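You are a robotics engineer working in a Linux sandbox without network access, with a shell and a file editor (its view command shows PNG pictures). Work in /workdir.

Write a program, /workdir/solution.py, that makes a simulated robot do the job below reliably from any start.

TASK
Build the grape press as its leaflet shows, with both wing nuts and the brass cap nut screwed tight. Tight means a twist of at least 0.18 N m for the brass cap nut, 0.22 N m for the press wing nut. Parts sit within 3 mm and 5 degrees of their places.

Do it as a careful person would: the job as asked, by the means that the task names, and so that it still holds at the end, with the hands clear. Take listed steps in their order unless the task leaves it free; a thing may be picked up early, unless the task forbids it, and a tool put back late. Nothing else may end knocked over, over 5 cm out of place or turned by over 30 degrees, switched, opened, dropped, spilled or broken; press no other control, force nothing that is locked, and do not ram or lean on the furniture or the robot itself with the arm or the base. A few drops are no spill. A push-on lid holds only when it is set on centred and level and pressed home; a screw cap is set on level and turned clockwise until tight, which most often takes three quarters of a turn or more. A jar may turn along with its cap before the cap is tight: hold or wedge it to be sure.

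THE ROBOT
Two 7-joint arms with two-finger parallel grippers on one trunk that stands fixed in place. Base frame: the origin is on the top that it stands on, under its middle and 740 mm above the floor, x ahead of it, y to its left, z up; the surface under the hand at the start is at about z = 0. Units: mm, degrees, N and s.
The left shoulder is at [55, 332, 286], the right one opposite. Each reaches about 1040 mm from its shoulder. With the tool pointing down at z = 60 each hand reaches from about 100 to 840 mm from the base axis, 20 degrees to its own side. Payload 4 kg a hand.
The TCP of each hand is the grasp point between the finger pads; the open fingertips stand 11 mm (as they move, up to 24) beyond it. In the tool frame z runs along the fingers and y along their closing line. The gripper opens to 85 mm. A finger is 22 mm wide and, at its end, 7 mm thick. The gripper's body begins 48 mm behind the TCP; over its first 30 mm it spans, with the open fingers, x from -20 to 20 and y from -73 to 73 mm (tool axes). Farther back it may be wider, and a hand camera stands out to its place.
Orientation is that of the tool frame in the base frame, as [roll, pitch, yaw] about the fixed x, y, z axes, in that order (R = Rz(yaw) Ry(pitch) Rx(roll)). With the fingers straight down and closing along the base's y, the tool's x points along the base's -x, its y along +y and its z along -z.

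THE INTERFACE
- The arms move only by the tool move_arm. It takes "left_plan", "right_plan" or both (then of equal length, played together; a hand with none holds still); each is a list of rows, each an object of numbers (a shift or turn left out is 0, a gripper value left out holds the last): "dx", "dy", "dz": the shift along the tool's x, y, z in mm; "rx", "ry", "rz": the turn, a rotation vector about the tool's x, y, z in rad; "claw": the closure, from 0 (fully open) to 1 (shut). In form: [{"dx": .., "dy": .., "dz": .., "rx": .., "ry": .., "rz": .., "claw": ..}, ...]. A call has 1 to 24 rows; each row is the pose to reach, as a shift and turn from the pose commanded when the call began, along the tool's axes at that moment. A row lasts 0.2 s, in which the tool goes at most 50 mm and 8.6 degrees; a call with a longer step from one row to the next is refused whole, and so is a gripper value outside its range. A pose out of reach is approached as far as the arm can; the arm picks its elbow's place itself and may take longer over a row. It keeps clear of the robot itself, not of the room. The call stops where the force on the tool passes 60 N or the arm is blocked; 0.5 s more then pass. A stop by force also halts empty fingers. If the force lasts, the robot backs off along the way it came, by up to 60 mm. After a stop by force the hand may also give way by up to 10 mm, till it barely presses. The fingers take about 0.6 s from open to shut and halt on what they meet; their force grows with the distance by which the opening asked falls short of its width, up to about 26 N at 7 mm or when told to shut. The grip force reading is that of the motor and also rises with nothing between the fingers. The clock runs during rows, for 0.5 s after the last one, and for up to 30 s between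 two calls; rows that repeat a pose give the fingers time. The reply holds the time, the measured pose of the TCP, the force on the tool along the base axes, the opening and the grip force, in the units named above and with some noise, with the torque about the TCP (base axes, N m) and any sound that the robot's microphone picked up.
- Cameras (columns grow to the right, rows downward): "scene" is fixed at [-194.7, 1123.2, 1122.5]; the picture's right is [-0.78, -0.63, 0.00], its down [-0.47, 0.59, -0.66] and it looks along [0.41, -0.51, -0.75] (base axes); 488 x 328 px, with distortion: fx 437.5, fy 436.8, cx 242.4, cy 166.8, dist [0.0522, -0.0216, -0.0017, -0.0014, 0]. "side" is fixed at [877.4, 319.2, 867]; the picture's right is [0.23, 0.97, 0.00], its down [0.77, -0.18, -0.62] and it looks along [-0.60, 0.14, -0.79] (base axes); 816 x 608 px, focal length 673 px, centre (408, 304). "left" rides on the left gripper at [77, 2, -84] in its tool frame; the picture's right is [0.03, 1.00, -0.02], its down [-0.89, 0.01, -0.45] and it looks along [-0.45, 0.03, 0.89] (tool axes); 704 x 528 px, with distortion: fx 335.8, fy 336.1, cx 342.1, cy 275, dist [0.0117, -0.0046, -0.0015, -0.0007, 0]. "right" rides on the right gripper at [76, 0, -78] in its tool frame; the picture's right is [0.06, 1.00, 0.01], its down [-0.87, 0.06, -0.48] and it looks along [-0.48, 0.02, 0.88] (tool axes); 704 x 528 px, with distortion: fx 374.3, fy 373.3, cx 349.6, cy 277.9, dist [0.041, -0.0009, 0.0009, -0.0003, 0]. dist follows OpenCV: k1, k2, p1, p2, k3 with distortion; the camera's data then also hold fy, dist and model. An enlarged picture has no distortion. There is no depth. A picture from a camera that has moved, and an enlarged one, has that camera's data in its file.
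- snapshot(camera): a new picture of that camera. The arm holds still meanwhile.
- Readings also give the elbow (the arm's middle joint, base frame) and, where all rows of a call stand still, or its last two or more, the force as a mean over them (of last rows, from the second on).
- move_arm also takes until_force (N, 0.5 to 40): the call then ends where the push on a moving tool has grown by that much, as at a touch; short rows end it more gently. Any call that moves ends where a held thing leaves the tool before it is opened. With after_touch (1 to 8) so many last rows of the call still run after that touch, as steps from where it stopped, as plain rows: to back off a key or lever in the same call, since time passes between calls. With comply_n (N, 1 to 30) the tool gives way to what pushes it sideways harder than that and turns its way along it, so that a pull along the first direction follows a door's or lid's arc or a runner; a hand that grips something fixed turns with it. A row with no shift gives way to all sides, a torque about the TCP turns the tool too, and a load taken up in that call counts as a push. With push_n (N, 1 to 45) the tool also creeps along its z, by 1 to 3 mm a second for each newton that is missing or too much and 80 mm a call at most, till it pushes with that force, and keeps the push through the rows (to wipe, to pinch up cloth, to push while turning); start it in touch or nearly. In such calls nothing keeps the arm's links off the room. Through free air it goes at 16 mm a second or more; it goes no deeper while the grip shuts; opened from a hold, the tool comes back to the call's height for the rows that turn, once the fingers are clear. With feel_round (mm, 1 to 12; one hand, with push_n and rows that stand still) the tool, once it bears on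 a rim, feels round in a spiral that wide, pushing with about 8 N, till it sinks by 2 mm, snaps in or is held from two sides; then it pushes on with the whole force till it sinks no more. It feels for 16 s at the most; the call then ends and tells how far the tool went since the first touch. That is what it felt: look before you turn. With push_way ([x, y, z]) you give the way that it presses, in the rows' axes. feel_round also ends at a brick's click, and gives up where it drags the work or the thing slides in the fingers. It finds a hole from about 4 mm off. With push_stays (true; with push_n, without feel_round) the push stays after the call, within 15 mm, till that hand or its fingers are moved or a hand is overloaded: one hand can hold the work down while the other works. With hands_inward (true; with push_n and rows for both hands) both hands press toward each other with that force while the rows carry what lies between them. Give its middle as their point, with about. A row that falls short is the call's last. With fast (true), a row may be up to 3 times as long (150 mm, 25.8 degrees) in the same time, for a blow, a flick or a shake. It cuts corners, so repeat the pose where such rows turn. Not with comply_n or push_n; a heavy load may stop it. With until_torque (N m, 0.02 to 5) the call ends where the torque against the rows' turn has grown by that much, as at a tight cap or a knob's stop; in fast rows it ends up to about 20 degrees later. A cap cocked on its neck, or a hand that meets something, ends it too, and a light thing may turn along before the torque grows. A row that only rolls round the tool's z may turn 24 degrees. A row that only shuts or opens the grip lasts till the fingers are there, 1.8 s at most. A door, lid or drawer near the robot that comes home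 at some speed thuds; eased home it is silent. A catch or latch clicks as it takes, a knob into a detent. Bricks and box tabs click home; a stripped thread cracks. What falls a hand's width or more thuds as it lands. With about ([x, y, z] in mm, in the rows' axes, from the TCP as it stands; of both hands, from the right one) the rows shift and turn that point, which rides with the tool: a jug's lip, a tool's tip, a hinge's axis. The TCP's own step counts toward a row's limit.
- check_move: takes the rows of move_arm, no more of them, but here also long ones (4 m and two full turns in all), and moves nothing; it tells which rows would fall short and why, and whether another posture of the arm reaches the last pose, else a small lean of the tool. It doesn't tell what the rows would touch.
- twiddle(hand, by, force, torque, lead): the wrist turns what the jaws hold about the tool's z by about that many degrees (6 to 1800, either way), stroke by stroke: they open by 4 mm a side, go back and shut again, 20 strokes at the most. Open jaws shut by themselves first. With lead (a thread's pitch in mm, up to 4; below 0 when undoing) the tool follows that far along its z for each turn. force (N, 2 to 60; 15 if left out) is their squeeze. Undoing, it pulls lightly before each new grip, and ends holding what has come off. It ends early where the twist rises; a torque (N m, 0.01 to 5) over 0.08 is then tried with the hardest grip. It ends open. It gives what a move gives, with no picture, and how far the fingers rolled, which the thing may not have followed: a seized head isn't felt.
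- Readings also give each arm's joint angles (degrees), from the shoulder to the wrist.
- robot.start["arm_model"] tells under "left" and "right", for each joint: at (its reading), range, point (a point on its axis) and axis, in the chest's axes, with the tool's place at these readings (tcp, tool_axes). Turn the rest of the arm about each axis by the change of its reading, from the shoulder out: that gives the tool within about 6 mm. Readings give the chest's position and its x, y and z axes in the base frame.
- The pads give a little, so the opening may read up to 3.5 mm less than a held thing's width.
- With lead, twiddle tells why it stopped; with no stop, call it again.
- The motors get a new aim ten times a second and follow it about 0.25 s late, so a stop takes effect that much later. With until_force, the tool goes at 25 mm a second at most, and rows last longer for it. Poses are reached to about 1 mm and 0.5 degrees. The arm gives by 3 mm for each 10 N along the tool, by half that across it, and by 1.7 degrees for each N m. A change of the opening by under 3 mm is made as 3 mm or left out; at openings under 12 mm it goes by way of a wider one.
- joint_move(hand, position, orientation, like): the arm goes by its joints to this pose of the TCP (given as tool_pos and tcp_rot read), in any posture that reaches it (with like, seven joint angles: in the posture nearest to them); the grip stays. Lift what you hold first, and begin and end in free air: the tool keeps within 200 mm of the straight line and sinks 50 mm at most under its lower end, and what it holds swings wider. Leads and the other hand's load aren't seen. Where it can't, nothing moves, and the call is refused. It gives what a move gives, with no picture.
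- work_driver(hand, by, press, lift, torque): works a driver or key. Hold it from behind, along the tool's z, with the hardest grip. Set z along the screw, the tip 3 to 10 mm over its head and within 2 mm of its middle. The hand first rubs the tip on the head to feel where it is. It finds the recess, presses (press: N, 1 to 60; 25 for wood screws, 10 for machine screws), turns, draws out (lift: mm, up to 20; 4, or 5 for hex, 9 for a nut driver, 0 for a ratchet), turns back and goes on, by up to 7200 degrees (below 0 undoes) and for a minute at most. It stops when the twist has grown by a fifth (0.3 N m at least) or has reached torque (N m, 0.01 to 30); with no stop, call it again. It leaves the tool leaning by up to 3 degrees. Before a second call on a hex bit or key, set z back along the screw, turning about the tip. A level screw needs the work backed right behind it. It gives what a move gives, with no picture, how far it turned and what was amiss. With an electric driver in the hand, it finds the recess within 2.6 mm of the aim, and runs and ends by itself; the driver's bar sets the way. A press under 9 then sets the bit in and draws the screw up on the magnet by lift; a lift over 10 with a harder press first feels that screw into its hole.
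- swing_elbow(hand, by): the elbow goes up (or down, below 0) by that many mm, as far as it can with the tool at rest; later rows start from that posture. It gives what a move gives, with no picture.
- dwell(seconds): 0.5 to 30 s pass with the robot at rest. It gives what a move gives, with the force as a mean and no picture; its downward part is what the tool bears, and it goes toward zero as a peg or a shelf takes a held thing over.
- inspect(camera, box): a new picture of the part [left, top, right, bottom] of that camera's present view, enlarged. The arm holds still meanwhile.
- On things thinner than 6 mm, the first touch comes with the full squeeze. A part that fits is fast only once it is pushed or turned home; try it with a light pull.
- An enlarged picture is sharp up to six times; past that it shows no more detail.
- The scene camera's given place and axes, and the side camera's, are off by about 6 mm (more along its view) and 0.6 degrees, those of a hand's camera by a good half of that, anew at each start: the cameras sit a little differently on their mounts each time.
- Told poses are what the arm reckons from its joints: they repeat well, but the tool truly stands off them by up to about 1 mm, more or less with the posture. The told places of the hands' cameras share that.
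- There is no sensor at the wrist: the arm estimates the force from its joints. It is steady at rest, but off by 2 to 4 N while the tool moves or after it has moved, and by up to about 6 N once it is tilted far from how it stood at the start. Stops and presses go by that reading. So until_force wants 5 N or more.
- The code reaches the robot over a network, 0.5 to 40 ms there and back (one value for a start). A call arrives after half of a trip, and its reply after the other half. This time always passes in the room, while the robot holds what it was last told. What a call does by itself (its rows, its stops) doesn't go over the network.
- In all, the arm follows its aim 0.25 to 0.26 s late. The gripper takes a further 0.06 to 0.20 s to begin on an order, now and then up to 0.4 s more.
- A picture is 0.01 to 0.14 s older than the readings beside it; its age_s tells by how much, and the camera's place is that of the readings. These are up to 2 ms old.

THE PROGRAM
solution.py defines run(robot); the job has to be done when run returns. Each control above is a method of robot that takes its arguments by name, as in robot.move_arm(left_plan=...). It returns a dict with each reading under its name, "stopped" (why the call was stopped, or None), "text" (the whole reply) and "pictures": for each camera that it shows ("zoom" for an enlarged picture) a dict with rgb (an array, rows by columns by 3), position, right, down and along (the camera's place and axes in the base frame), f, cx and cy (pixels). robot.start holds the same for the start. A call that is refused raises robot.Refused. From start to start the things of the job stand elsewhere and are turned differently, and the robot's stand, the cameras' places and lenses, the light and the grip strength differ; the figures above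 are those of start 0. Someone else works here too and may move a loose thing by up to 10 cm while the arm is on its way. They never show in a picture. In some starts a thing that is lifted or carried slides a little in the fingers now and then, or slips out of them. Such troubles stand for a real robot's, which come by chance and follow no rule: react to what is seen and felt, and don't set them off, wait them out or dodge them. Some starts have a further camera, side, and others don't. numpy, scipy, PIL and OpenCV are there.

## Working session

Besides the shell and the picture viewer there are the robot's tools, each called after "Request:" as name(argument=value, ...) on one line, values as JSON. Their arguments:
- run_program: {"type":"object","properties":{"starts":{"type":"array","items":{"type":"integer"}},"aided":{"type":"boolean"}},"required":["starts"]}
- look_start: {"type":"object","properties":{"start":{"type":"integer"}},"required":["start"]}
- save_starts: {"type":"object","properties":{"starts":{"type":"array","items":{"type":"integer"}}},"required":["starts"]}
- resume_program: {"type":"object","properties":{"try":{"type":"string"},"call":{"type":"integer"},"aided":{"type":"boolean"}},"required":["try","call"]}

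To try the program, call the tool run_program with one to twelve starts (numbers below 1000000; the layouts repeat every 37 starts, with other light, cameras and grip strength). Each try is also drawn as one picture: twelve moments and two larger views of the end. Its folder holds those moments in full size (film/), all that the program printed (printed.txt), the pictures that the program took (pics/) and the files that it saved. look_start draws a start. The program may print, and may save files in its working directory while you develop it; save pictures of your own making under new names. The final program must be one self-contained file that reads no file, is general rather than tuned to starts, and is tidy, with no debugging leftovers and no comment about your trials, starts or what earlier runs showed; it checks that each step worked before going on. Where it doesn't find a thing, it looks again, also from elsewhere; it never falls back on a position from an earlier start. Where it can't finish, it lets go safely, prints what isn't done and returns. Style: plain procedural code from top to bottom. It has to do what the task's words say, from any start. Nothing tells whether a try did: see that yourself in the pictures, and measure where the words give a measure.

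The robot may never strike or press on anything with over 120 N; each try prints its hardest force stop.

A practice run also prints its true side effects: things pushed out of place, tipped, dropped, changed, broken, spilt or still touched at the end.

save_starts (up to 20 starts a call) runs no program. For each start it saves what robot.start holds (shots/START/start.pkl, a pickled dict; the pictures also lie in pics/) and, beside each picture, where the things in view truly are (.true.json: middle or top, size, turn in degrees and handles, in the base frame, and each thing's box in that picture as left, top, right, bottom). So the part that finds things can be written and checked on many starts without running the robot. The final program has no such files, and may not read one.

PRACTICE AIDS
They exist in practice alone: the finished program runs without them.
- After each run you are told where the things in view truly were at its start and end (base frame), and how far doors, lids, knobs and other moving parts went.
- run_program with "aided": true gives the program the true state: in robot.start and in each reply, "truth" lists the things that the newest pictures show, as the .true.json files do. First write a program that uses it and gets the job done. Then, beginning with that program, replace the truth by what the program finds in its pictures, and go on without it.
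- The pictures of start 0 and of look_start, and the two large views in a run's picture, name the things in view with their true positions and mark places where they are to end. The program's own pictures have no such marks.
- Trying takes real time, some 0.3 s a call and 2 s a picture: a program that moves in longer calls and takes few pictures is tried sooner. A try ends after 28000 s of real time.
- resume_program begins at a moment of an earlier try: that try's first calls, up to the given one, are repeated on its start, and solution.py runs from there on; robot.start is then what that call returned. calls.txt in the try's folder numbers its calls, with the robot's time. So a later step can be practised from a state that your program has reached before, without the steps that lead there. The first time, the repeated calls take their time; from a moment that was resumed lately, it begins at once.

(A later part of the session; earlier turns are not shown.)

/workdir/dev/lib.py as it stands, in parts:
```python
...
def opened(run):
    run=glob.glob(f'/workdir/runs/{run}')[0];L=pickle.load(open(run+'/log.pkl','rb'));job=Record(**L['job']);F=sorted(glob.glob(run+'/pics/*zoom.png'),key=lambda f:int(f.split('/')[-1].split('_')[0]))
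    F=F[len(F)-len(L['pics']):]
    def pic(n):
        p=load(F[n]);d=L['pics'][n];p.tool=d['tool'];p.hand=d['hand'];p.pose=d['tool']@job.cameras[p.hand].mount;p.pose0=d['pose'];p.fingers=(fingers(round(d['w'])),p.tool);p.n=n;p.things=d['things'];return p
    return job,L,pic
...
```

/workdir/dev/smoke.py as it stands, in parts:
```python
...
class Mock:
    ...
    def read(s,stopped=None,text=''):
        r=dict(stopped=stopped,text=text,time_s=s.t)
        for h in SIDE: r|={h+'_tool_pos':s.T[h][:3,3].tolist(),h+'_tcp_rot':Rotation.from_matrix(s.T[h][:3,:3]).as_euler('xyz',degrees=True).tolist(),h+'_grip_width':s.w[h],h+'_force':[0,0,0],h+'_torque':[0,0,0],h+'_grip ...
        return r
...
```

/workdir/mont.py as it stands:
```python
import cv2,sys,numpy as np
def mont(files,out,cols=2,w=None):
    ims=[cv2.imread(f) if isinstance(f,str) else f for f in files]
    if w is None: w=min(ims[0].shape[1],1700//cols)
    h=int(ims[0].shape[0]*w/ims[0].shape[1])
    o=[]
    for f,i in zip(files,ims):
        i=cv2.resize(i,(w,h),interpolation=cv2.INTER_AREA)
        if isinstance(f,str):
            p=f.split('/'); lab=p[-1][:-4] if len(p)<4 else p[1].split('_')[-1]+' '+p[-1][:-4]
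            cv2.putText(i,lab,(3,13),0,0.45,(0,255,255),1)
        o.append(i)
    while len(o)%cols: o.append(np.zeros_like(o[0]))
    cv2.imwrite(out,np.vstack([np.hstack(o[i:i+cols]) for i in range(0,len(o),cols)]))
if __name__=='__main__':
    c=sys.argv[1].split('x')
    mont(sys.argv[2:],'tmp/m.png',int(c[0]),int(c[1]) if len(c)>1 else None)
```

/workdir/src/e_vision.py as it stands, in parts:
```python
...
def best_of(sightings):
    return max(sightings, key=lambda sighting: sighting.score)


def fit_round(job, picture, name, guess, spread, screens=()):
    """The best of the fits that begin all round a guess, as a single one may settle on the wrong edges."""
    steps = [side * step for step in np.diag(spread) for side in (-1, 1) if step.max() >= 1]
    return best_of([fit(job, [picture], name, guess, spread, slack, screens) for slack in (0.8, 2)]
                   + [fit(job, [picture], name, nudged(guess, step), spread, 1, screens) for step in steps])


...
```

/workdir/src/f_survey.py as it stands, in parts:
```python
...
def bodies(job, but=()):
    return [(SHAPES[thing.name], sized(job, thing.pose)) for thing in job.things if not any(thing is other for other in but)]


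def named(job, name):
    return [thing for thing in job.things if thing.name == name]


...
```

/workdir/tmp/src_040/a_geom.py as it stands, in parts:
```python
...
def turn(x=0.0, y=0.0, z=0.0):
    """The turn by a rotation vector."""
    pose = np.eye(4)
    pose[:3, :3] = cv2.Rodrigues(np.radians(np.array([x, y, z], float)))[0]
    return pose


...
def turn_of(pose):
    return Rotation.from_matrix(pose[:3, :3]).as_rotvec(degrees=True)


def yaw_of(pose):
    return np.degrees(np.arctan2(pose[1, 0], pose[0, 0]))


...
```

```bash
cd /workdir && cat tmp/find.py; echo ------; cat dev/x_log.py; echo ------; cat dev/lib.py; echo -----; cat dev/mkres.py; echo -----; cat dev/smoke.py; cat dev/smoke.sh; cat mk.sh; cat dev/ed.py; ls runs 2>/dev/null | tail -30; ls
```

```text
def wipe_known(job, picture, part):
    """Wipes out those edges of the picture that belong to the known things."""
    known = np.zeros(picture.image.shape[:2] + (2,), np.float32)
    for thing in job.things:
        if thing is not part:
            view = edges_in_view(job, picture, thing.name, thing.pose, bodies(job, but=[thing, part]))
            ends = [project(picture, apply(sized(job, thing.pose), view.points + along * view.ways)) for along in (-2, 2)]
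            for a, b in zip(*ends):
                doubled = -np.exp(2j * np.angle((b - a) @ (1, 1j)))
                cv2.line(known, a.round().astype(int), b.round().astype(int), (doubled.real, doubled.imag), 5)
    picture.edges[(known * picture.edges[..., :2]).sum(2) > 0.85 * picture.edges[..., 2], :2] = 0


def slide_into_place(job, picture, name, poses, reach):
    """Shifts each pose, level and by up to reach, to where the picture has most of the part's edges."""
    form, eye = SHAPES[name], picture.pose[:3, 3]
    field = picture.edges[..., :2] / (picture.edges[..., 2] + cv2.blur(picture.edges[..., 2], (9, 9)) + picture.grain)[..., None]
    field = np.complex64(cv2.GaussianBlur(field, (0, 0), 1.5)[::3, ::3] @ (1, 1j))
    cells = int(reach * picture.focal / norm(eye - poses[0][:3, 3]) / 3) + 1
    windows = np.lib.stride_tricks.sliding_window_view(np.pad(field, 3 * cells), (2 * cells + 1,) * 2)
    for pose in poses:
        placing = sized(job, pose)
        points, ways = outline(form, apply(inv(placing), eye))
        facing = np.flatnonzero(~hidden_by([(form, placing)], apply(placing, points), eye))[::2]
        pixels, ahead = (project(picture, apply(placing, ends[facing])) for ends in (points, points + ways))
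        tangents = (ahead - pixels) @ (1, -1j) + 1e-9
        columns, rows = np.clip(np.int32(pixels / 3 + 0.5) + 2 * cells, 0, np.array(windows.shape[1::-1]) - 1).T
        match = np.tensordot(np.complex64(-tangents ** 2 / abs(tangents)), windows[rows, columns], 1).real
        row, column = np.unravel_index(match.argmax(), match.shape)
        middle = middle_of(job, name, pose)
        found = on_plane(picture, project(picture, middle) + 3 * (np.array([column, row]) - cells), middle[2])
        yield Record(pose=shift(*found - middle) @ pose, score=match.max() / np.sqrt(abs(tangents).sum()))


def on_plane(picture, pixel, height):
    ray = picture.pose[:3, :3] @ (*(pixel - picture.centre) / picture.focal, 1)
    return picture.pose[:3, 3] + ray * (height - picture.pose[2, 3]) / ray[2]


def resting(job, name, spot, pose):
    points = apply(sized(job, pose), SHAPES[name].points)
    return shift(*spot[:2] - points.mean(0)[:2], spot[2] - points[:, 2].min()) @ pose

RESTS = {"wing nut": [(90, 22), (90, -22), (128, 0), (180, 0)], "stave": [(90, 0), (90, 90), (60, 0), (30, 0)], "cap nut": [(90, 0), (180, 0)], "washer": [(90, 0)]}
FREE = (4, 4, 4, 8, 8, 8)

def search(job, part, pictures, centre):
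    name, facts, screens = part.name, PARTS[part.name], bodies(job, but=[part])
    span = norm(np.ptp(SHAPES[name].points, axis=0))
    turns = [turn(z=yaw) @ turn(x=lean) @ turn(z=roll) for lean, roll in [(0, 0)] + RESTS.get(name, [])
             for yaw in np.arange(0, 360 if lean else max(facts.period, 1), 700 / span)]
    poses = [resting(job, name, centre + (x, y, 0), pose) for x in (0, -120, 120) for y in (0, -120, 120) for pose in turns]
    found = []
    for picture in pictures:
        t=time.time()
        slid = sorted(slide_into_place(job, picture, name, poses, 75), key=lambda s: -s.score)
        guesses = []
        for s in slid:
            if len(guesses) < 6 and not any(norm(middle_of(job, name, s.pose) - middle_of(job, name, g)) < 20 and abs(abs(s.pose[2,:3])-abs(g[2,:3])).max()<.1 for g in guesses):
                guesses.append(s.pose)
        t1=time.time()
        for g in guesses:
            s = fit(job, [picture], name, g, (4,4,1,8,8,8), 2, screens)
            middle = middle_of(job, name, s.pose)
            ray = picture.pose[:3, 3] - middle
            b = best_of(fit(job, pictures, name, shift(*ray * h / ray[2]) @ s.pose, FREE, 2, screens) for h in range(0, 150, 10))
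            found.append(b)
            print('  p%d'%picture.n, ps(g), '%.2f'%s.score, '-> %.2f %.2f'%(b.score,b.share), ps(b.pose), b.pose[2,:3])
        print(len(poses),t1-t,time.time()-t1)
    return best_of(found)
------

# ======== dev logging
import time as _t, pickle as _pk
np.set_printoptions(suppress=True,linewidth=200,precision=2)
_L=Record(n=0,pics=[],fits=[],t0=_t.time(),job=None,depth=0,calls=0)
def _ps(T): return '(%.1f %.1f %.1f y%.1f l%.1f)'%(*T[:3,3],yaw_of(T),lean_of(T) if T[2,2]>-.3 else 180-lean_of(T))
def _wrap(name,after=None,before=None):
    if name not in globals(): return
    f=globals()[name]
    def g(*a,**k):
        if before: before(*a,**k)
        r=f(*a,**k)
        if after: after(r,*a,**k)
        return r
    globals()[name]=g
def _pic(p,job,hand,frame):
    p.n=_L.n;_L.n+=1;_L.pics.append(dict(hand=hand,tool=p.tool,pose=p.pose,w=opening(job,hand),size=job.size,things=[(t.name,t.pose.copy()) for t in job.things]))
_wrap('take_picture',_pic)
_wrap('fit',lambda r,job,p,name,guess,spread,*a,**k:_L.fits.append((p[0].n,name,guess,r.pose,r.score,r.share,job.size,spread)))
def _send(r,job,hand,rows,**k):
    if not r or 'out of reach' in job.reading['text']: print('   !send c%d t%.1f'%(_L.calls,job.reading['time_s']),hand,len(rows),*k,(job.reading['stopped'] or '').split(';')[0][11:90].replace(' (%s hand)'%hand,'').replace('the force on the tool changed by as much as was asked','touch').replace('the torque grew by the amount asked','torque'),*[l.split('can:')[1] for l in job.reading['text'].split('\n') if 'out of reach' in l],_ps(tool_pose(job,hand)),np.round(job.reading[hand+'_joint angles']).astype(int) if 'out of reach' in job.reading['text'] else '')
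_wrap('send',_send)
def _st(job): return '[t%.0f w%.0f p%d]'%(job.reading['time_s'],_t.time()-_L.t0,_L.n)
_wrap('new_job',lambda r,*a:setattr(_L,'job',r))
_wrap('find_base',lambda r,job:print(_st(job),'base',_ps(job.base.pose),job.size))
_wrap('least_squares',lambda r,*a,**k:print('  calib n',len(r.fun)//6-2,'rms',np.sqrt((r.fun[:-12].reshape(-1,6)**2).mean(0)),r.x))
_wrap('calibrate',lambda r,job:print(_st(job),'calibrated',r,_ps(job.base.pose),'%.4f'%job.size))
_wrap('survey',lambda r,job:print(_st(job),'survey','leaflet',_ps(job.leaflet),*[t.name+_ps(t.pose) for t in job.things]))
_wrap('find_staves',lambda r,job:print(_st(job),'staves',*[_ps(t.pose) for t in job.things if t.name=='stave']))
def _tk(job,plan): print(_st(job),'TAKE',plan.part.name,_ps(plan.part.pose),plan.hand,'cost %.1f w %.0f'%(plan.cost,plan.grasp.width),'tool',_ps(plan.part.pose@plan.grasp.tool),'->',_ps(plan.goal@plan.grasp.tool))
_wrap('take',lambda r,job,plan:print('   took t%.1f'%job.reading['time_s'],r,'w %.1f'%(opening(job,plan.hand)-plan.grasp.width),job.reading[plan.hand+'_gripper_force'],job.reading[plan.hand+'_force']),_tk)
def _best(name): return max([f for f in _L.fits if f[0]==_L.n-1 and f[1]==name],key=lambda f:f[4])
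def _d(A,B): E=inv(A)@B;return '%s %s'%(E[:3,3].round(1),turn_of(E).round(1))
_wrap('sight',lambda r,job,hand,part,*a:print('   sight p%d'%(_L.n-1),r,'%.2f sh %.2f'%_best(part.name)[4:6],_d(_L.was,_best(part.name)[3])),lambda job,hand,part,*a:setattr(_L,'was',part.pose))
_wrap('sight_held',lambda r,job,plan:print('   held p%d %.2f sh %.2f'%(_L.n-1,*_best(plan.part.name)[4:6]),_d(_L.was,plan.held),'w %.1f'%(opening(job,plan.hand)-plan.grasp.width)),lambda job,plan:setattr(_L,'was',plan.held))
_wrap('sight_seat',lambda r,job,plan:print('   base p%d %.2f sh %.2f'%(_L.n-1,*_L.fits[-1][4:6]),_d(_L.was,job.base.pose)),lambda job,plan:setattr(_L,'was',job.base.pose))
_wrap('find_again',lambda r,job,part:print(_st(job),'  found again',part.name,_ps(part.pose)))
_L.snaps=[];_L.moves=[];_L.sounds=[]
def _dump(j): return {k:v for k,v in vars(j).items() if k not in('robot','reading')}
def _snap(job,name,*a): print('#%d call %d %s'%(len(_L.snaps),_L.calls,name));_L.snaps.append((_L.calls,_pk.dumps(_dump(job))))
_wrap('mount',None,_snap)
def _ph(r,job,plan):
    for n in range(_L.n0,_L.n):
        b=max([f for f in _L.fits if f[0]==n],key=lambda f:f[4]);print('   %spressed p%d %.2f'%('NOTE '*(n>_L.n0 or not r),n,b[4]),_d(plan.goal,b[3]),'w %.1f'%_L.pics[n]['w'])
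_wrap('press_hoop',_ph,lambda job,plan:setattr(_L,'n0',_L.n))
_wrap('fit_round',lambda r,job,p,name,guess,spread,*a:spread is AT_REST and print('   guide p%d %.2f sh %.2f'%(p.n,r.score,r.share),_d(guess,r.pose)))
_wrap('screw_cap_nut',lambda r,job,plan:print('   tight',r,job.reading['stopped']))
def _sw(r,job,plan):
    o=[]
    for n in range(_L.n0,_L.n):
        F=[f for f in _L.fits if f[0]==n];b=max(F,key=lambda f:f[4]);o.append('%.1f/%d/%d'%((b[3][2,3]-job.base.pose[2,3])/job.size-184,yaw_of(inv(F[3][2])@b[3]),b[4]*100))
    print('   tight',r,*o)
_wrap('screw_wing_nut',_sw,lambda job,plan:setattr(_L,'n0',_L.n))
_wrap('lower',lambda r,job,plan,goal,lead:print('   short %.1f'%r,(tool_pose(job,plan.hand)-goal@inv(plan.held))[:2,3].round(1)))
def _sr(r,job,hand):
    if abs(_L.q[2])>=65: print('   straighten',hand,_ps(tool_pose(job,hand)),np.round(_L.q).astype(int),np.round(job.reading[hand+'_joint angles']).astype(int),job.reading['stopped'],'%.1fs'%(job.reading['time_s']-_L.tq))
_wrap('straighten',_sr,lambda job,hand:(setattr(_L,'q',job.reading[hand+'_joint angles']),setattr(_L,'tq',job.reading['time_s'])))
_wrap('follow',lambda r,job,hand,poses,**k:_L.moves.append((hand,len(poses),k,r,_L.from_,poses[-1],tool_pose(job,hand),job.reading[hand+'_force'],_L.n)),lambda job,hand,poses,**k:setattr(_L,'from_',tool_pose(job,hand)))
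class _R:
    def __init__(s,r): s.r=r;s.start=r.start;s.Refused=r.Refused
    def __getattr__(s,n):
        f=getattr(s.r,n)
        def g(**k):
            _L.calls+=1
            try: o=f(**k)
            except s.Refused as e: print('   refused',n,e);raise
            for l in o['text'].split('\n'):
                if 'sound' in l or 'thud' in l or 'crack' in l or 'microph' in l: print('   ~call',_L.calls,l)
            return o
        return g
_run=run
def run(robot):
    try: _run(_R(robot))
    except Exception:
        import traceback;print('CRASH',traceback.format_exc()[-900:])
    finally:
        j=_L.job
        _pk.dump(dict(pics=_L.pics,fits=_L.fits,job=_dump(j),snaps=_L.snaps,moves=_L.moves,calls=_L.calls),open('log.pkl','wb'))
        print(_st(j),'END');print(' '*3000)
------
import sys,glob,json,pickle,time;sys.path.insert(0,"/workdir")
for f_ in sorted(glob.glob('/workdir/src/*.py')): exec(compile(open(f_).read(),f_,'exec'))
from mont import mont
np.set_printoptions(suppress=True,linewidth=200,precision=2)
def load(f):
    p=json.load(open(f[:-4]+'.json'));p['rgb']=cv2.imread(f)[...,::-1].copy()
    image=cv2.GaussianBlur(np.log(np.float32(p['rgb'])+20),(0,0),0.8);F=edge_field(image)
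    return Record(pose=camera_pose(p),focal=p['f'],centre=np.array([p['cx'],p['cy']]),rgb=p['rgb'],image=image,edges=np.dstack([F.real,F.imag,abs(F)]),grain=4*np.median(abs(F))+2e-5,file=f)
def truth(S):
    pts={}
    for f in glob.glob(f'/workdir/shots/{S%37}/pics/*.true.json'):
        t=json.load(open(f));t=t if isinstance(t,list) else t.get('things',t)
        for o in t: pts[(o['name'],tuple(o['centre']))]=o
    return list(pts.values())
def draw(job,pic,name,pose,im=None,col=(0,255,0),k=1,screens=()):
    if im is None: im=cv2.resize(pic.rgb[...,::-1].copy(),None,fx=k,fy=k)
    T=sized(job,pose);eye=pic.pose[:3,3];P=apply(T,outline(SHAPES[name],apply(inv(T),eye))[0]);P=P[~hidden_by([(SHAPES[name],T),*screens],P,eye)]
    for u in project(pic,P): cv2.circle(im,tuple(np.round(((u+.5)*k-.5)*16).astype(int)),12,col,-1,cv2.LINE_AA,4)
    return im
def crop(pic,P,rad,size=120,im=None):
    u=project(pic,P);r=rad*pic.focal/norm(P-pic.pose[:3,3]);k=size/2/r
    return cv2.warpAffine(pic.rgb[...,::-1].copy() if im is None else im,np.array([[k,0,size/2-k*u[0]],[0,k,size/2-k*u[1]]]),(size,size))
def opened(run):
    run=glob.glob(f'/workdir/runs/{run}')[0];L=pickle.load(open(run+'/log.pkl','rb'));job=Record(**L['job']);F=sorted(glob.glob(run+'/pics/*zoom.png'),key=lambda f:int(f.split('/')[-1].split('_')[0]))
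    F=F[len(F)-len(L['pics']):]
    def pic(n):
        p=load(F[n]);d=L['pics'][n];p.tool=d['tool'];p.hand=d['hand'];p.pose=d['tool']@job.cameras[p.hand].mount;p.pose0=d['pose'];p.fingers=(fingers(round(d['w'])),p.tool);p.n=n;p.things=d['things'];return p
    return job,L,pic
def ps(T): return '(%.1f %.1f %.1f y%.1f l%.1f)'%(*T[:3,3],yaw_of(T),lean_of(T) if T[2,2]>-.3 else 180-lean_of(T))
-----
"""python3 dev/mkres.py RUN STEP|end script.py : builds solution.py that resumes with the job state of that run"""
import sys,base64,subprocess,zlib
exec(open('/workdir/dev/lib.py').read())
L=pickle.load(open(glob.glob(f'/workdir/runs/{sys.argv[1]}')[0]+'/log.pkl','rb'))
if sys.argv[2]=='end': J=pickle.dumps(L['job']);print('calls',L.get('calls'))
else:
    c,J=L['snaps'][int(sys.argv[2])];print('resume at call',c)
open('/workdir/tmp/x_res.py','w').write(f'''
import base64 as _b,zlib as _z,pickle as _pk
_STEP={sys.argv[2]!r}
def _state(robot):
    job=Record(**_pk.loads(_z.decompress(_b.b64decode({base64.b64encode(zlib.compress(J))!r}))))
    job.robot=robot;job.reading=robot.start
    if 'left_tool_pos' not in job.reading: job.reading=robot.dwell(seconds=0.5)
    _L.job=job
    return job
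'''+open(sys.argv[3]).read())
subprocess.run(['/workdir/mk.sh','tmp/x_res.py','dev/x_log.py'])
-----
"""python3 dev/smoke.py RUN [first step]: plays the steps on a kinematic mock (vision echoes its guess)"""
import sys,pickle,glob,os
src=open('/workdir/solution.py').read();a=src.index('# ======== dev logging')
exec(compile(src[:a],'solution.py','exec'))
def fit(job,picture,name,guess,spread,*a,**k):
    s=.6
    if name=='wing nut' and tuple(spread[:5])==(2,2,2,1,1): s+=.1*(abs(wrap(yaw_of(inv(picture[0].tool@DOWN)@guess)-32,180))<3)
    return Record(pose=guess,score=s,share=1.)
def scan(*a): return []
def take_picture(job,hand,frame):
    T=tool_pose(job,hand);return Record(frame=frame,edges=np.zeros((2,2,3)),tool=T,pose=T@job.cameras[hand].mount,focal=900,centre=np.array([350,260]),image=np.zeros((528,704,3)),fingers=(fingers(85),T))
exec(compile('\n'*src[:a].count('\n')+src[a:],'solution.py','exec'))
class Mock:
    class Refused(Exception): pass
    def __init__(s):
        s.T={h:from_polar(h,(72*SIDE[h],350,400,0,0,0)) for h in SIDE};s.w={h:85. for h in SIDE};s.t=0;s.width=0;s.start=s.read()
    def read(s,stopped=None,text=''):
        r=dict(stopped=stopped,text=text,time_s=s.t)
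        for h in SIDE: r|={h+'_tool_pos':s.T[h][:3,3].tolist(),h+'_tcp_rot':Rotation.from_matrix(s.T[h][:3,:3]).as_euler('xyz',degrees=True).tolist(),h+'_grip_width':s.w[h],h+'_force':[0,0,0],h+'_torque':[0,0,0],h+'_gripper_force':0,h+'_joint angles':[0,0,0,0,0,0,posture(h,s.T[h])[3]*SIDE[h]]}
        return r
    def move_arm(s,**k):
        h='left' if 'left_plan' in k else 'right';T=s.T[h];A=shift(*k.get('about',(0,0,0)));assert 0<len(k[h+'_plan'])<25
        for r in k[h+'_plan']:
            N=nudged(T@A,[r.get(c,0)*(1 if c[0]=='d' else 57.2958) for c in('dx','dy','dz','rx','ry','rz')])@inv(A)
            assert is_near(s.T[h],N,*((150,25.8) if k.get('fast') else (50,8.6))),'long row'
            e,f,w,ro=posture(h,N)
            if e>146 or e<2 or w>118 or clearance(N,round(s.w[h]),COLUMNS.points)<-3: s.bad=(h,np.round([e,f,w,ro]),_ps(N))
            s.T[h]=N;s.t+=.2
            if 'claw' in r: s.w[h]=max(85*(1-r['claw']),s.width)
        if getattr(s,'bad',0): print('   LIMIT',*s.bad);s.bad=0
        return s.read('stopped in row 3: the torque' if 'until_torque' in k else None)
    def twiddle(s,**k): return s.read('rose to the torque asked for')
    def dwell(s,**k): return s.read()
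for run_ in sys.argv[1].split(','):
    L=pickle.load(open(glob.glob('/workdir/runs/'+run_)[0]+'/log.pkl','rb'));k=int(sys.argv[2]) if len(sys.argv)>2 else 0
    job=Record(**pickle.loads(L['snaps'][k][1]));job.robot=M=Mock();job.reading=M.start;_L.job=job;job.failed=[];print('==',run_)
    if '_take' not in globals():
        _take=take
        def take(job,plan): M.width=plan.grasp.width;return _take(job,plan)
    try:
        for name,seat in steps(job)[k:]: mount(job,name,seat)
    except Stuck as e: print('STUCK',e)
#!/bin/sh
cd /workdir; python3 dev/smoke.py "$@" 2>&1 | grep -v -e '^   sight' -e '^   held' -e '^   guide' -e '^   pressed' -e '^   base' -e '^   took.*True' -e '^   short' -e '^#' -e 'cost [0-4]\.' -e torque -e 'tight True' | cut -c1-200
#!/bin/sh
cd /workdir; cat src/*.py "$@" > solution.py; python3 -c "import solution" && wc -l solution.py
def sub(f,a,b,n=1):
    f='/workdir/'+f;s=open(f).read();assert s.count(a)>=1,('missing',a);assert n==0 or s.count(a)==n,('count',s.count(a),a);open(f,'w').write(s.replace(a,b))
def fn(f,name,new):
    """replace top-level function"""
    import re
    f='/workdir/'+f;s=open(f).read();a=s.index('\ndef '+name+'(')+1;m=re.search(r'\n\n\n(?=\S)',s[a:]);b=a+m.start() if m else len(s.rstrip('\n'))
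    s=s[:a]+new.strip('\n')+s[b:] if new.strip() else s[:a].rstrip('\n')+s[b:]
    open(f,'w').write(s)
026_start5
026_start6
026_start7
026_start8
027_start2
028_start12
029_start12
030_start12
031_start12
032_start12
033_start12
034_start12
035_start12
036_start12
037_start12
038_start12
039_start12
040_start12
041_start15
041_start16
041_start19
041_start20
041_start21
041_start23
041_start24
041_start25
041_start27
041_start28
041_start29
041_start30
dev
mk.sh
mont.py
pics
runs
shots
solution.py
src
start0
tmp
```

```bash
cd /workdir; cat dev/odd.py dev/stats.py dev/ov.py
```

```text
"""python3 dev/odd.py RUNPREFIX : only the odd events of each try"""
import sys,glob,re
for d in sorted(glob.glob(f'/workdir/runs/{sys.argv[1]}'+('' if '_' in sys.argv[1] else '_*')),key=lambda d:int(re.search(r'start(\d+)',d)[1])):
    L=[l.rstrip() for l in open(d+'/printed.txt') if l.strip()]
    print('==',d.split('/')[-1],L[-1][:40]);step='';take=''
    for l in L:
        odd=False
        if l.startswith('#'): step=l;continue
        if 'TAKE' in l: take=l;continue
        if re.search(r'False|!send|~call|found again|Not done|CRASH|refused|Error|File "|NOTE',l) and not('nut' in step and re.search('touch|: torque',l)): odd=True
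        m=re.match(r'   (held|base|sight|guide) p.*?\[(.*?)\] \[(.*?)\]',l)
        if m:
            a,b=[max(abs(float(x)) for x in g.split()) for g in (m[2],m[3])]
            odd|=a>{'held':3.5,'base':1.8,'sight':4.5,'guide':2.5}[m[1]] or b>4
            odd|=m[1]=='base' and float(l.split()[2])<.28
        if odd: print(step.replace('call ','c'),'|',re.sub(' +',' ',l)[:170])
import sys,glob,re,numpy as np,collections
D=collections.defaultdict(list)
for f in glob.glob(f'/workdir/runs/{sys.argv[1]}_*/printed.txt'):
    for l in open(f):
        m=re.search(r'TAKE ([a-z ]+) \(',l)
        if m: name=m[1];ph='a';continue
        if l.startswith('   took'): ph='c'
        m=re.match(r'   (held|base|sight|guide) p\d+ (?:True |False )?([\d.]+) sh ([\d.]+) \[(.*?)\] \[(.*?)\]',l)
        if m:
            D[name,ph+m[1]].append([float(m[2]),float(m[3]),*map(float,m[4].split()),*map(float,m[5].split())])
            if ph=='a': ph='b'
np.set_printoptions(precision=1,suppress=True,linewidth=200)
for k in sorted(D):
    A=np.array(D[k]);print('%-9s %-7s n%3d score %s med %.2f share %.2f'%(*k,len(A),' '.join('%.2f'%x for x in np.sort(A[:,0])[:3]),np.median(A[:,0]),A[:,1].min()),'mean',A[:,2:5].mean(0),'sd',A[:,2:].std(0))
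"""python3 dev/ov.py W RUN:pic:name[:radius] ... -> tmp/m.png overlay of best logged fit"""
exec(open('/workdir/dev/lib.py').read())
W=int(sys.argv[1]);ims=[]
for a in sys.argv[2:]:
    run,n,name,*r=a.split(':');n=int(n);name=name.replace('_',' ')
    job,L,pic=opened(run);p=pic(n)
    f=max([f for f in L['fits'] if f[0]==n and f[1]==name],key=lambda f:f[4]);T=f[3]
    p.rgb=np.uint8(np.clip((p.rgb/255)**.7*270,0,255))
    im=crop(p,apply(sized(job,T),SHAPES[name].points.mean(0)),float(r[0])+1e-3 if r else max(PARTS[name].radius*1.2,60*(name=='stave')),W,draw(job,p,name,T))
    if r and r[0]=="0": im=cv2.resize(draw(job,p,name,T,screens=[(SHAPES[n_],sized(job,t_)) for n_,t_ in p.things if n_!=name])[:,88:616],(W,W),interpolation=cv2.INTER_AREA)
    cv2.putText(im,'%s %d %.2f'%(run[-7:],n,f[4]),(3,14),0,.5,(0,255,255),1);ims.append(im)
c=max(1,1300//W);c=min(c,len(ims));ims+=[ims[0]*0]*(-len(ims)%c)
cv2.imwrite('/workdir/tmp/m.png',np.vstack([np.hstack(ims[i:i+c]) for i in range(0,len(ims),c)]))
```

```bash
cd /workdir && ls runs/041_start16 runs/041_start16/film; python3 dev/odd.py 041 | cut -c1-200 | head -120
```

```text
runs/041_start16:
calls.txt
film
film.png
log.pkl
pics
printed.txt
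solution.py

runs/041_start16/film:
00_0s.png
01_26s.png
02_51s.png
03_83s.png
04_114s.png
05_144s.png
06_190s.png
07_242s.png
08_300s.png
09_351s.png
10_438s.png
11_521s.png
== 041_start15 [t1077 w1366 p187] END
#0 c68 strainer |  took t196.8 False w 15.1 0.1 [-1.2, 0.4, 4.1]
#0 c68 strainer |  sight p34 False 0.02 sh 1.00 [ 1.4 -0.9 -0.1] [-0. 0. -0.]
#0 c68 strainer | [t217 w312 p37] found again strainer (84.8 226.3 -6.5 y0.1 l0.0)
#0 c68 strainer |  took t216.7 False w 71.5 0.1 [-2.4, -0.9, 1.1]
#1 c114 stave |  !send c127 t274.1 left 4 row 4: the held thing left the tool (448.8 552.8 140.4 y165.7 l1.3)
#4 c203 stave |  !send c223 t404.0 left 10 until_force row 10: touch (312.6 329.5 119.6 y-28.5 l0.6)
#15 c472 wing nut |  held p135 0.66 sh 0.92 [-0.4 0. -0.2] [0.1 0.4 4.6] w -0.3
#16 c583 wing nut |  ~call 597 heard: thud
#16 c583 wing nut |  !send c597 t973.5 left 8 row 8: the held thing left the tool (445.2 72.4 360.2 y-42.6 l0.4)
#16 c583 wing nut |  sight p154 False 0.02 sh 1.00 [ 1.1 0.8 -0. ] [-0. 0. -1.6]
#16 c583 wing nut | Not done, as the wing nut is lost. Still to be fitted: handle, wing nut, cap nut
== 041_start16 [t521 w600 p102] END
#7 c240 stave |  ~call 253 heard: thud
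#7 c240 stave |  !send c253 t429.4 left 12 row 8: the held thing left the tool (440.2 220.2 360.0 y-5.2 l0.1)
#7 c240 stave | Not done, as the stave is lost. Still to be fitted: crossbar, hoop, handle, wing nut, wing nut, washer, washer, cap nut, stave, stave, stave, stave
== 041_start19 [t1543 w2160 p189] END
#11 c337 hoop |  NOTE pressed p104 0.51 [-1.1 -0.3 0. ] [0.4 0.2 2.4] w 5.3
#11 c337 hoop |  sight p105 True 0.60 sh 0.97 [-0.4 0.9 -0.3] [-0.3 -0. -7.2]
#12 c394 crossbar |  held p114 0.38 sh 0.67 [ 0.1 -0.6 -4.2] [-0.1 -0. -0. ] w 0.0
== 041_start20 [t1486 w2066 p205] END
#11 c377 hoop |  sight p119 True 0.64 sh 1.00 [-0.3 0.1 -0.6] [-0. 0.1 -4.3]
#17 c710 handle |  !send c733 t1269.0 left 10 until_force row 10: touch (358.6 116.9 208.7 y-85.0 l0.4)
#17 c710 handle |  !send c740 t1275.8 left 10 until_force row 10: touch (359.3 116.4 209.6 y-85.0 l0.7)
== 041_start21 [t1424 w2083 p181] END
== 041_start23 [t1414 w2011 p178] END
#14 c420 washer |  took t692.3 False w 13.5 0.1 [0.1, 0.5, -0.8]
#14 c420 washer |  sight p117 False 0.02 sh 1.00 [ 4.3 -1.5 -0.1] [ 0. 0. -0.]
#14 c420 washer | [t714 w837 p119] found again washer (163.1 -334.0 -3.8 y-0.0 l0.0)
#14 c420 washer |  took t713.5 False w 59.2 0.0 [-0.5, -0.4, -1.2]
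== 041_start24 [t1022 w1258 p166] END
#0 c75 strainer |  !send c88 t225.0 left 4 row 4: the held thing left the tool (306.7 -254.3 65.4 y-0.4 l0.2)
#5 c213 stave |  held p69 0.53 sh 0.93 [-0.4 -0.3 -4.2] [-0. -0.3 0.8] w -0.2
#10 c333 stave |  held p99 0.44 sh 0.86 [ 0.1 -0.5 -3.9] [-0.1 -1.8 0.4] w -0.2
#12 c386 crossbar |  held p112 0.46 sh 0.89 [-0. -0.1 -4.7] [-0.2 0.1 -0.3] w 0.0
#16 c557 wing nut |  ~call 570 heard: thud
#16 c557 wing nut |  !send c570 t959.0 left 9 row 5: the held thing left the tool (118.8 -142.7 204.3 y-29.7 l0.1)
#16 c557 wing nut | Not done, as the wing nut is lost. Still to be fitted: handle, wing nut, cap nut
== 041_start25 [t1396 w1949 p215] END
#9 c299 stave |  sight p85 True 0.68 sh 0.90 [0.3 6.4 0.5] [ 1.6 -0.7 0.2]
#9 c299 stave |  took t503.4 False w 74.4 0.1 [-1.3, -0.2, -1.5]
#16 c565 wing nut |  took t967.8 False w 14.0 0.1 [-0.8, -1.4, -1.3]
#16 c565 wing nut |  sight p151 False 0.04 sh 1.00 [0.2 1.1 0. ] [0. 0. 5.9]
#16 c565 wing nut | [t988 w1261 p154] found again wing nut (191.9 168.5 -8.6 y39.7 l0.0)
#16 c565 wing nut |  took t987.8 False w 62.6 0.1 [-2.3, 1.2, -0.8]
#16 c565 wing nut |  base p156 0.25 sh 0.03 [0. 0. 0.] [ 0. 0. -0.]
#16 c565 wing nut | Not done, as the wing nut could not be fitted. Still to be fitted: handle, wing nut, cap nut
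== 041_start27 [t1418 w1940 p176] END
#1 c92 stave |  base p36 0.57 sh 0.58 [ 1.9 -2.1 -0.2] [ 0. 0. -0.]
#15 c443 wing nut |  base p121 0.47 sh 0.30 [0.1 2. 0.1] [ 0. -0. -0.1]
== 041_start28 [t1388 w1914 p180] END
== 041_start29 [t1360 w2007 p174] END
== 041_start30 [t1512 w2313 p191] END
#15 c438 wing nut |  held p125 0.69 sh 0.94 [-0. -0.5 0.2] [ 0. 0.2 -4.9] w -0.3
#17 c623 handle |  held p161 0.43 sh 1.00 [ 7.7 -0.7 -1.4] [ 0.3 13. 0.6] w 0.5
#17 c623 handle |  !send c645 t1072.8 left 10 until_force row 6: touch (296.6 97.8 224.6 y61.1 l58.4)
#17 c623 handle |  !send c652 t1078.6 left 10 until_force row 6: touch (298.4 96.5 224.7 y62.4 l58.0)
#17 c623 handle |  !send c659 t1084.6 left 10 until_force row 6: touch (296.7 98.6 223.9 y62.8 l58.6)
#17 c623 handle |  held p170 0.42 sh 1.00 [ 7.3 0.4 -2.1] [-0. 0.8 -0.2] w 0.5
#17 c623 handle |  !send c666 t1090.7 left 10 until_force row 8: touch (300.2 103.6 221.7 y64.0 l59.2)
#17 c623 handle |  held p173 0.27 sh 0.85 [ 6.8 -0. 6.6] [ 0.4 -8.6 0.5] w 0.5
#17 c623 handle |  !send c673 t1096.8 left 10 until_force row 6: touch (303.9 109.0 224.9 y63.2 l50.4)
#17 c623 handle |  held p175 0.29 sh 0.99 [ 8.2 1. -7. ] [-0.2 8.2 -0.8] w 0.5
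#17 c623 handle |  !send c682 t1113.0 left 5 until_force row 5: touch (394.7 -12.0 28.8 y-106.0 l58.1)
#17 c623 handle |  sight p176 False 0.13 sh 1.00 [1.1 1.9 1.1] [ 0. -0. 0.3]
#17 c623 handle | [t1126 w1562 p179] found again handle (398.1 2.3 -2.2 y74.4 l0.0)
#17 c623 handle |  base p181 0.69 sh 0.29 [2.4 0.5 0.1] [0. 0. 0.]
```

```bash
cd /workdir && sed -n '/^#17/,$p' runs/041_start30/printed.txt | cut -c1-200 | grep -v '^ *$'; grep -h TAKE runs/041_*/printed.txt | awk '{for(i=1;i<=NF;i++) if($i=="cost" && $(i+1)>7) print}' | cut -c1-200
```

```text
#17 call 623 handle
[t1033 w1425 p157] TAKE handle (408.8 34.8 -0.9 y71.5 l0.0) left cost 21.6 w 16 tool (405.9 26.1 26.2 y-108.5 l45.0) -> (288.7 85.1 207.9 y62.4 l45.0)
   straighten left (239.2 -9.4 360.4 y14.4 l0.2) [119  21  82  88 -21  89 -51] [ 55  10  -9  86   2  85 -78] None 4.7s
   sight p157 True 0.39 sh 1.00 [ 0.4 -0.5 -0.1] [ 0.  -0.   0.2]
   guide p158 0.35 sh 1.00 [ 1.5 -0.   0.2] [-0.  -0.2  0.1]
   took t1055.0 True w 0.5 30.1 [-1.5, -2.2, 1.8]
   base p159 0.41 sh 0.53 [-1.7  0.2  0. ] [-0.   0.  -0.1]
   held p161 0.43 sh 1.00 [ 7.7 -0.7 -1.4] [ 0.3 13.   0.6] w 0.5
   !send c645 t1072.8 left 10 until_force row 6: touch (296.6 97.8 224.6 y61.1 l58.4) 
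   short 20.1 [0.5 0.6]
   base p162 0.34 sh 0.44 [-0.7 -0.1 -0.1] [-0. -0.  0.]
   held p164 0.37 sh 1.00 [ 0.9 -1.  -0. ] [ 0.1  0.  -1.3] w 0.5
   !send c652 t1078.6 left 10 until_force row 6: touch (298.4 96.5 224.7 y62.4 l58.0) 
   short 20.3 [0.4 0. ]
   base p165 0.32 sh 0.44 [-0.1  0.  -0.2] [-0.  0.  0.]
   held p167 0.37 sh 1.00 [ 0.9 -0.8 -0.9] [-0.1  0.4 -1. ] w 0.5
   !send c659 t1084.6 left 10 until_force row 6: touch (296.7 98.6 223.9 y62.8 l58.6) 
   short 18.9 [0.6 0.1]
   base p168 0.31 sh 0.43 [-0.1 -0.1 -0.2] [-0.  0. -0.]
   held p170 0.42 sh 1.00 [ 7.3  0.4 -2.1] [-0.   0.8 -0.2] w 0.5
   !send c666 t1090.7 left 10 until_force row 8: touch (300.2 103.6 221.7 y64.0 l59.2) 
   short 15.3 [0.3 0.2]
   base p171 0.34 sh 0.45 [-0.1  0.  -0.2] [-0.  0.  0.]
   held p173 0.27 sh 0.85 [ 6.8 -0.   6.6] [ 0.4 -8.6  0.5] w 0.5
   !send c673 t1096.8 left 10 until_force row 6: touch (303.9 109.0 224.9 y63.2 l50.4) 
   short 19.3 [0.7 0.1]
   held p175 0.29 sh 0.99 [ 8.2  1.  -7. ] [-0.2  8.2 -0.8] w 0.5
   !send c682 t1113.0 left 5 until_force row 5: touch (394.7 -12.0 28.8 y-106.0 l58.1) 
   short 4.5 [ 0.5 -0.5]
   sight p176 False 0.13 sh 1.00 [1.1 1.9 1.1] [ 0.  -0.   0.3]
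[t1126 w1562 p179]   found again handle (398.1 2.3 -2.2 y74.4 l0.0)
[t1126 w1562 p179] TAKE handle (398.1 2.3 -2.2 y74.4 l0.0) left cost 6.0 w 16 tool (397.6 0.5 26.0 y74.4 l20.0) -> (282.4 73.0 208.5 y62.3 l20.0)
   sight p179 True 0.48 sh 1.00 [ 0.1 -0.4  0.3] [ 0.  -0.  -0.3]
   guide p180 0.44 sh 0.95 [0.2 0.1 0.3] [ 0.  -0.1 -0.1]
   took t1137.8 True w 0.5 30.8 [0.4, -1.3, 2.6]
   base p181 0.69 sh 0.29 [2.4 0.5 0.1] [0. 0. 0.]
   held p183 0.48 sh 0.97 [ 0.4 -0.3 -0.9] [ 0.1 -0.6 -0. ] w 0.5
   short 1.1 [0.6 0.2]
   sight p184 True 0.56 sh 0.98 [ 0.7 -0.2  0.2] [1.1 1.2 0. ]
#18 call 713 cap nut
[t1153 w1600 p185] TAKE cap nut (12.2 -136.8 -0.8 y-0.0 l0.0) left cost 0.3 w 24 tool (12.2 -136.8 25.2 y-40.0 l0.0) -> (283.9 77.1 219.6 y22.3 l0.0)
   sight p185 True 0.82 sh 1.00 [ 0.3 -0.5 -0.2] [ 0. -0.  0.]
   guide p186 0.80 sh 1.00 [-0.1  0.  -0.6] [-0.1 -0.   0. ]
   took t1167.5 True w -0.0 31.3 [2.4, -2.0, 1.0]
   base p187 0.53 sh 0.52 [-0.5 -0.   0.1] [ 0.   0.  -0.2]
   held p189 0.76 sh 0.83 [-0.3 -0.4  0.3] [ 0. -0.  0.] w -0.0
   !send c733 t1179.4 left 6 until_force row 6: touch (283.4 77.1 227.1 y22.3 l0.4) 
   short 7.2 [0.2 0.1]
   tight True the twist at the wrist rose to the torque asked for
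   sight p190 True 0.77 sh 1.00 [ 0.1  0.5 -0.1] [ 0.  -0.3  0. ]
[t1512 w2313 p191] END
[t1212 w1651 p172] TAKE handle (433.7 90.4 -3.4 y70.7 l0.0) left cost 8.2 w 18 tool (434.4 92.3 25.0 y-109.3 l20.0) -> (302.6 83.6 225.9 y-102.1 l19.9)
[t1245 w1690 p178] TAKE cap nut (46.2 -235.6 -2.9 y0.0 l0.0) left cost 11.0 w 27 tool (47.0 -234.2 25.1 y60.0 l20.0) -> (402.3 -116.9 25.2 y60.0 l20.0)
[t518 w612 p88] TAKE stave (99.9 192.5 6.7 y89.0 l1.0) right cost 8.0 w 10 tool (98.2 188.4 105.8 y89.4 l19.9) -> (331.7 17.9 126.0 y-33.5 l20.0)
[t1097 w1444 p159] TAKE handle (445.4 -33.7 -3.3 y83.7 l0.0) right cost 29.9 w 18 tool (444.4 -42.8 23.9 y-96.3 l45.0) -> (294.1 -35.2 219.9 y-159.2 l45.0)
[t1153 w1511 p165] TAKE cap nut (150.5 -408.1 -3.2 y0.0 l0.0) right cost 10.7 w 26 tool (151.3 -412.5 25.1 y-80.0 l32.0) -> (479.9 -161.2 25.0 y-80.0 l32.0)
[t291 w398 p52] TAKE stave (582.0 522.3 0.4 y-84.1 l0.4) left cost 11.6 w 10 tool (582.2 518.6 101.6 y-84.0 l19.7) -> (236.2 315.4 123.5 y-68.0 l20.0)
[t323 w433 p58] TAKE stave (538.7 517.5 0.8 y-84.1 l0.5) left cost 11.5 w 10 tool (538.6 513.9 102.0 y-84.0 l19.5) -> (255.8 390.8 123.4 y40.0 l20.0)
[t357 w469 p64] TAKE stave (494.5 514.2 0.6 y-84.5 l0.4) left cost 10.8 w 10 tool (494.5 518.0 101.7 y95.6 l19.7) -> (261.8 288.3 123.1 y-31.9 l20.0)
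[t647 w789 p113] TAKE washer (56.0 204.2 -9.0 y0.0 l0.0) right cost 9.4 w 26 tool (59.2 201.5 18.7 y140.0 l32.0) -> (281.5 442.6 201.3 y73.9 l32.0)
[t1033 w1425 p157] TAKE handle (408.8 34.8 -0.9 y71.5 l0.0) left cost 21.6 w 16 tool (405.9 26.1 26.2 y-108.5 l45.0) -> (288.7 85.1 207.9 y62.4 l45.0)
```

```bash
cd /workdir && cat > tmp/t.py <<'E'
exec(open('dev/lib.py').read())
ims=[]
for S in (19,20,21,23,27,28,29,30):
    job,L,pic=opened(f'041_start{S}')
    n=len(L['pics'])-1
    h=named(job,'handle')[0]
    ns=max(f[0] for f in L['fits'] if f[1]=='handle')
    o=[]
    for k in (ns,n):
        p=pic(k)
        b=best_of(fit_round(job,p,'handle',h.pose@turn(z=y),(2,2,1,1,1,3),bodies(job,but=[h])) for y in (-6,0,6))
        E=inv(h.pose)@b.pose
        cb=named(job,'crossbar')[0]
        c=fit_round(job,p,'crossbar',cb.pose,(2,2,1,.3,.3,3),bodies(job,but=[cb]))
        o.append('p%d %.2f %s %s bar %.1f'%(k,b.score,E[:3,3].round(1),turn_of(E).round(1),yaw_of(inv(cb.pose)@c.pose)))
        if S in (30,20): ims.append(cv2.resize(p.rgb[...,::-1],(600,450)))
    print(S,'%.3f'%job.size,*o)
cv2.imwrite('tmp/m.png',np.vstack([np.hstack(ims[:2]),np.hstack(ims[2:])]))
E
python3 tmp/t.py
```

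```text
19 1.033 p177 0.56 [ 0.1  0.1 -0.4] [ 0.3 -0.2  0.2] bar 0.1 p188 0.47 [ 1.   1.  -1.2] [1.  0.  0.1] bar 0.1
20 0.936 p198 0.49 [ 0.6 -0.9 -0.9] [-0.2  0.2  0.1] bar 0.1 p204 0.36 [ 1.6 -1.2  0.8] [ 0.3 -0.7 -0.1] bar 0.1
21 1.002 p174 0.49 [ 0.6  0.4 -0.6] [-0.4 -0.2 -0. ] bar -0.0 p180 0.50 [-0.2  0.4 -0.3] [ 0.3 -0.1 -0.3] bar -0.3
23 1.046 p171 0.45 [-0.2  0.1 -0.4] [-0.1  0.1  0.2] bar 0.1 p177 0.32 [-1.1  0.5 -0.7] [0.2 0.3 0.5] bar 0.2
27 1.010 p164 0.37 [ 3.4 -0.5 -0.2] [-0.2 -1.1 -0.5] bar 0.1 p175 0.38 [-0.6  0.3  0.3] [-0.  -0.2  0.1] bar 0.0
28 0.971 p173 0.50 [-0.1 -0.  -1.1] [ 0.1  0.3 -0.1] bar -0.1 p179 0.56 [ 0.1  0.1 -0.9] [-0.7  0.4 -0. ] bar 0.1
29 1.038 p162 0.53 [ 0.   0.4 -0.7] [ 0.2  0.2 -0.2] bar -0.0 p173 0.41 [-0.2  0.3 -0.6] [ 1.1  0.2 -0.1] bar -0.2
30 0.939 p184 0.55 [ 1.2 -0.3  0.5] [0.6 0.2 0.2] bar 0.0 p190 0.54 [ 0.4 -0.1  0.5] [-0.4  0.3 -4.8] bar 0.0
```

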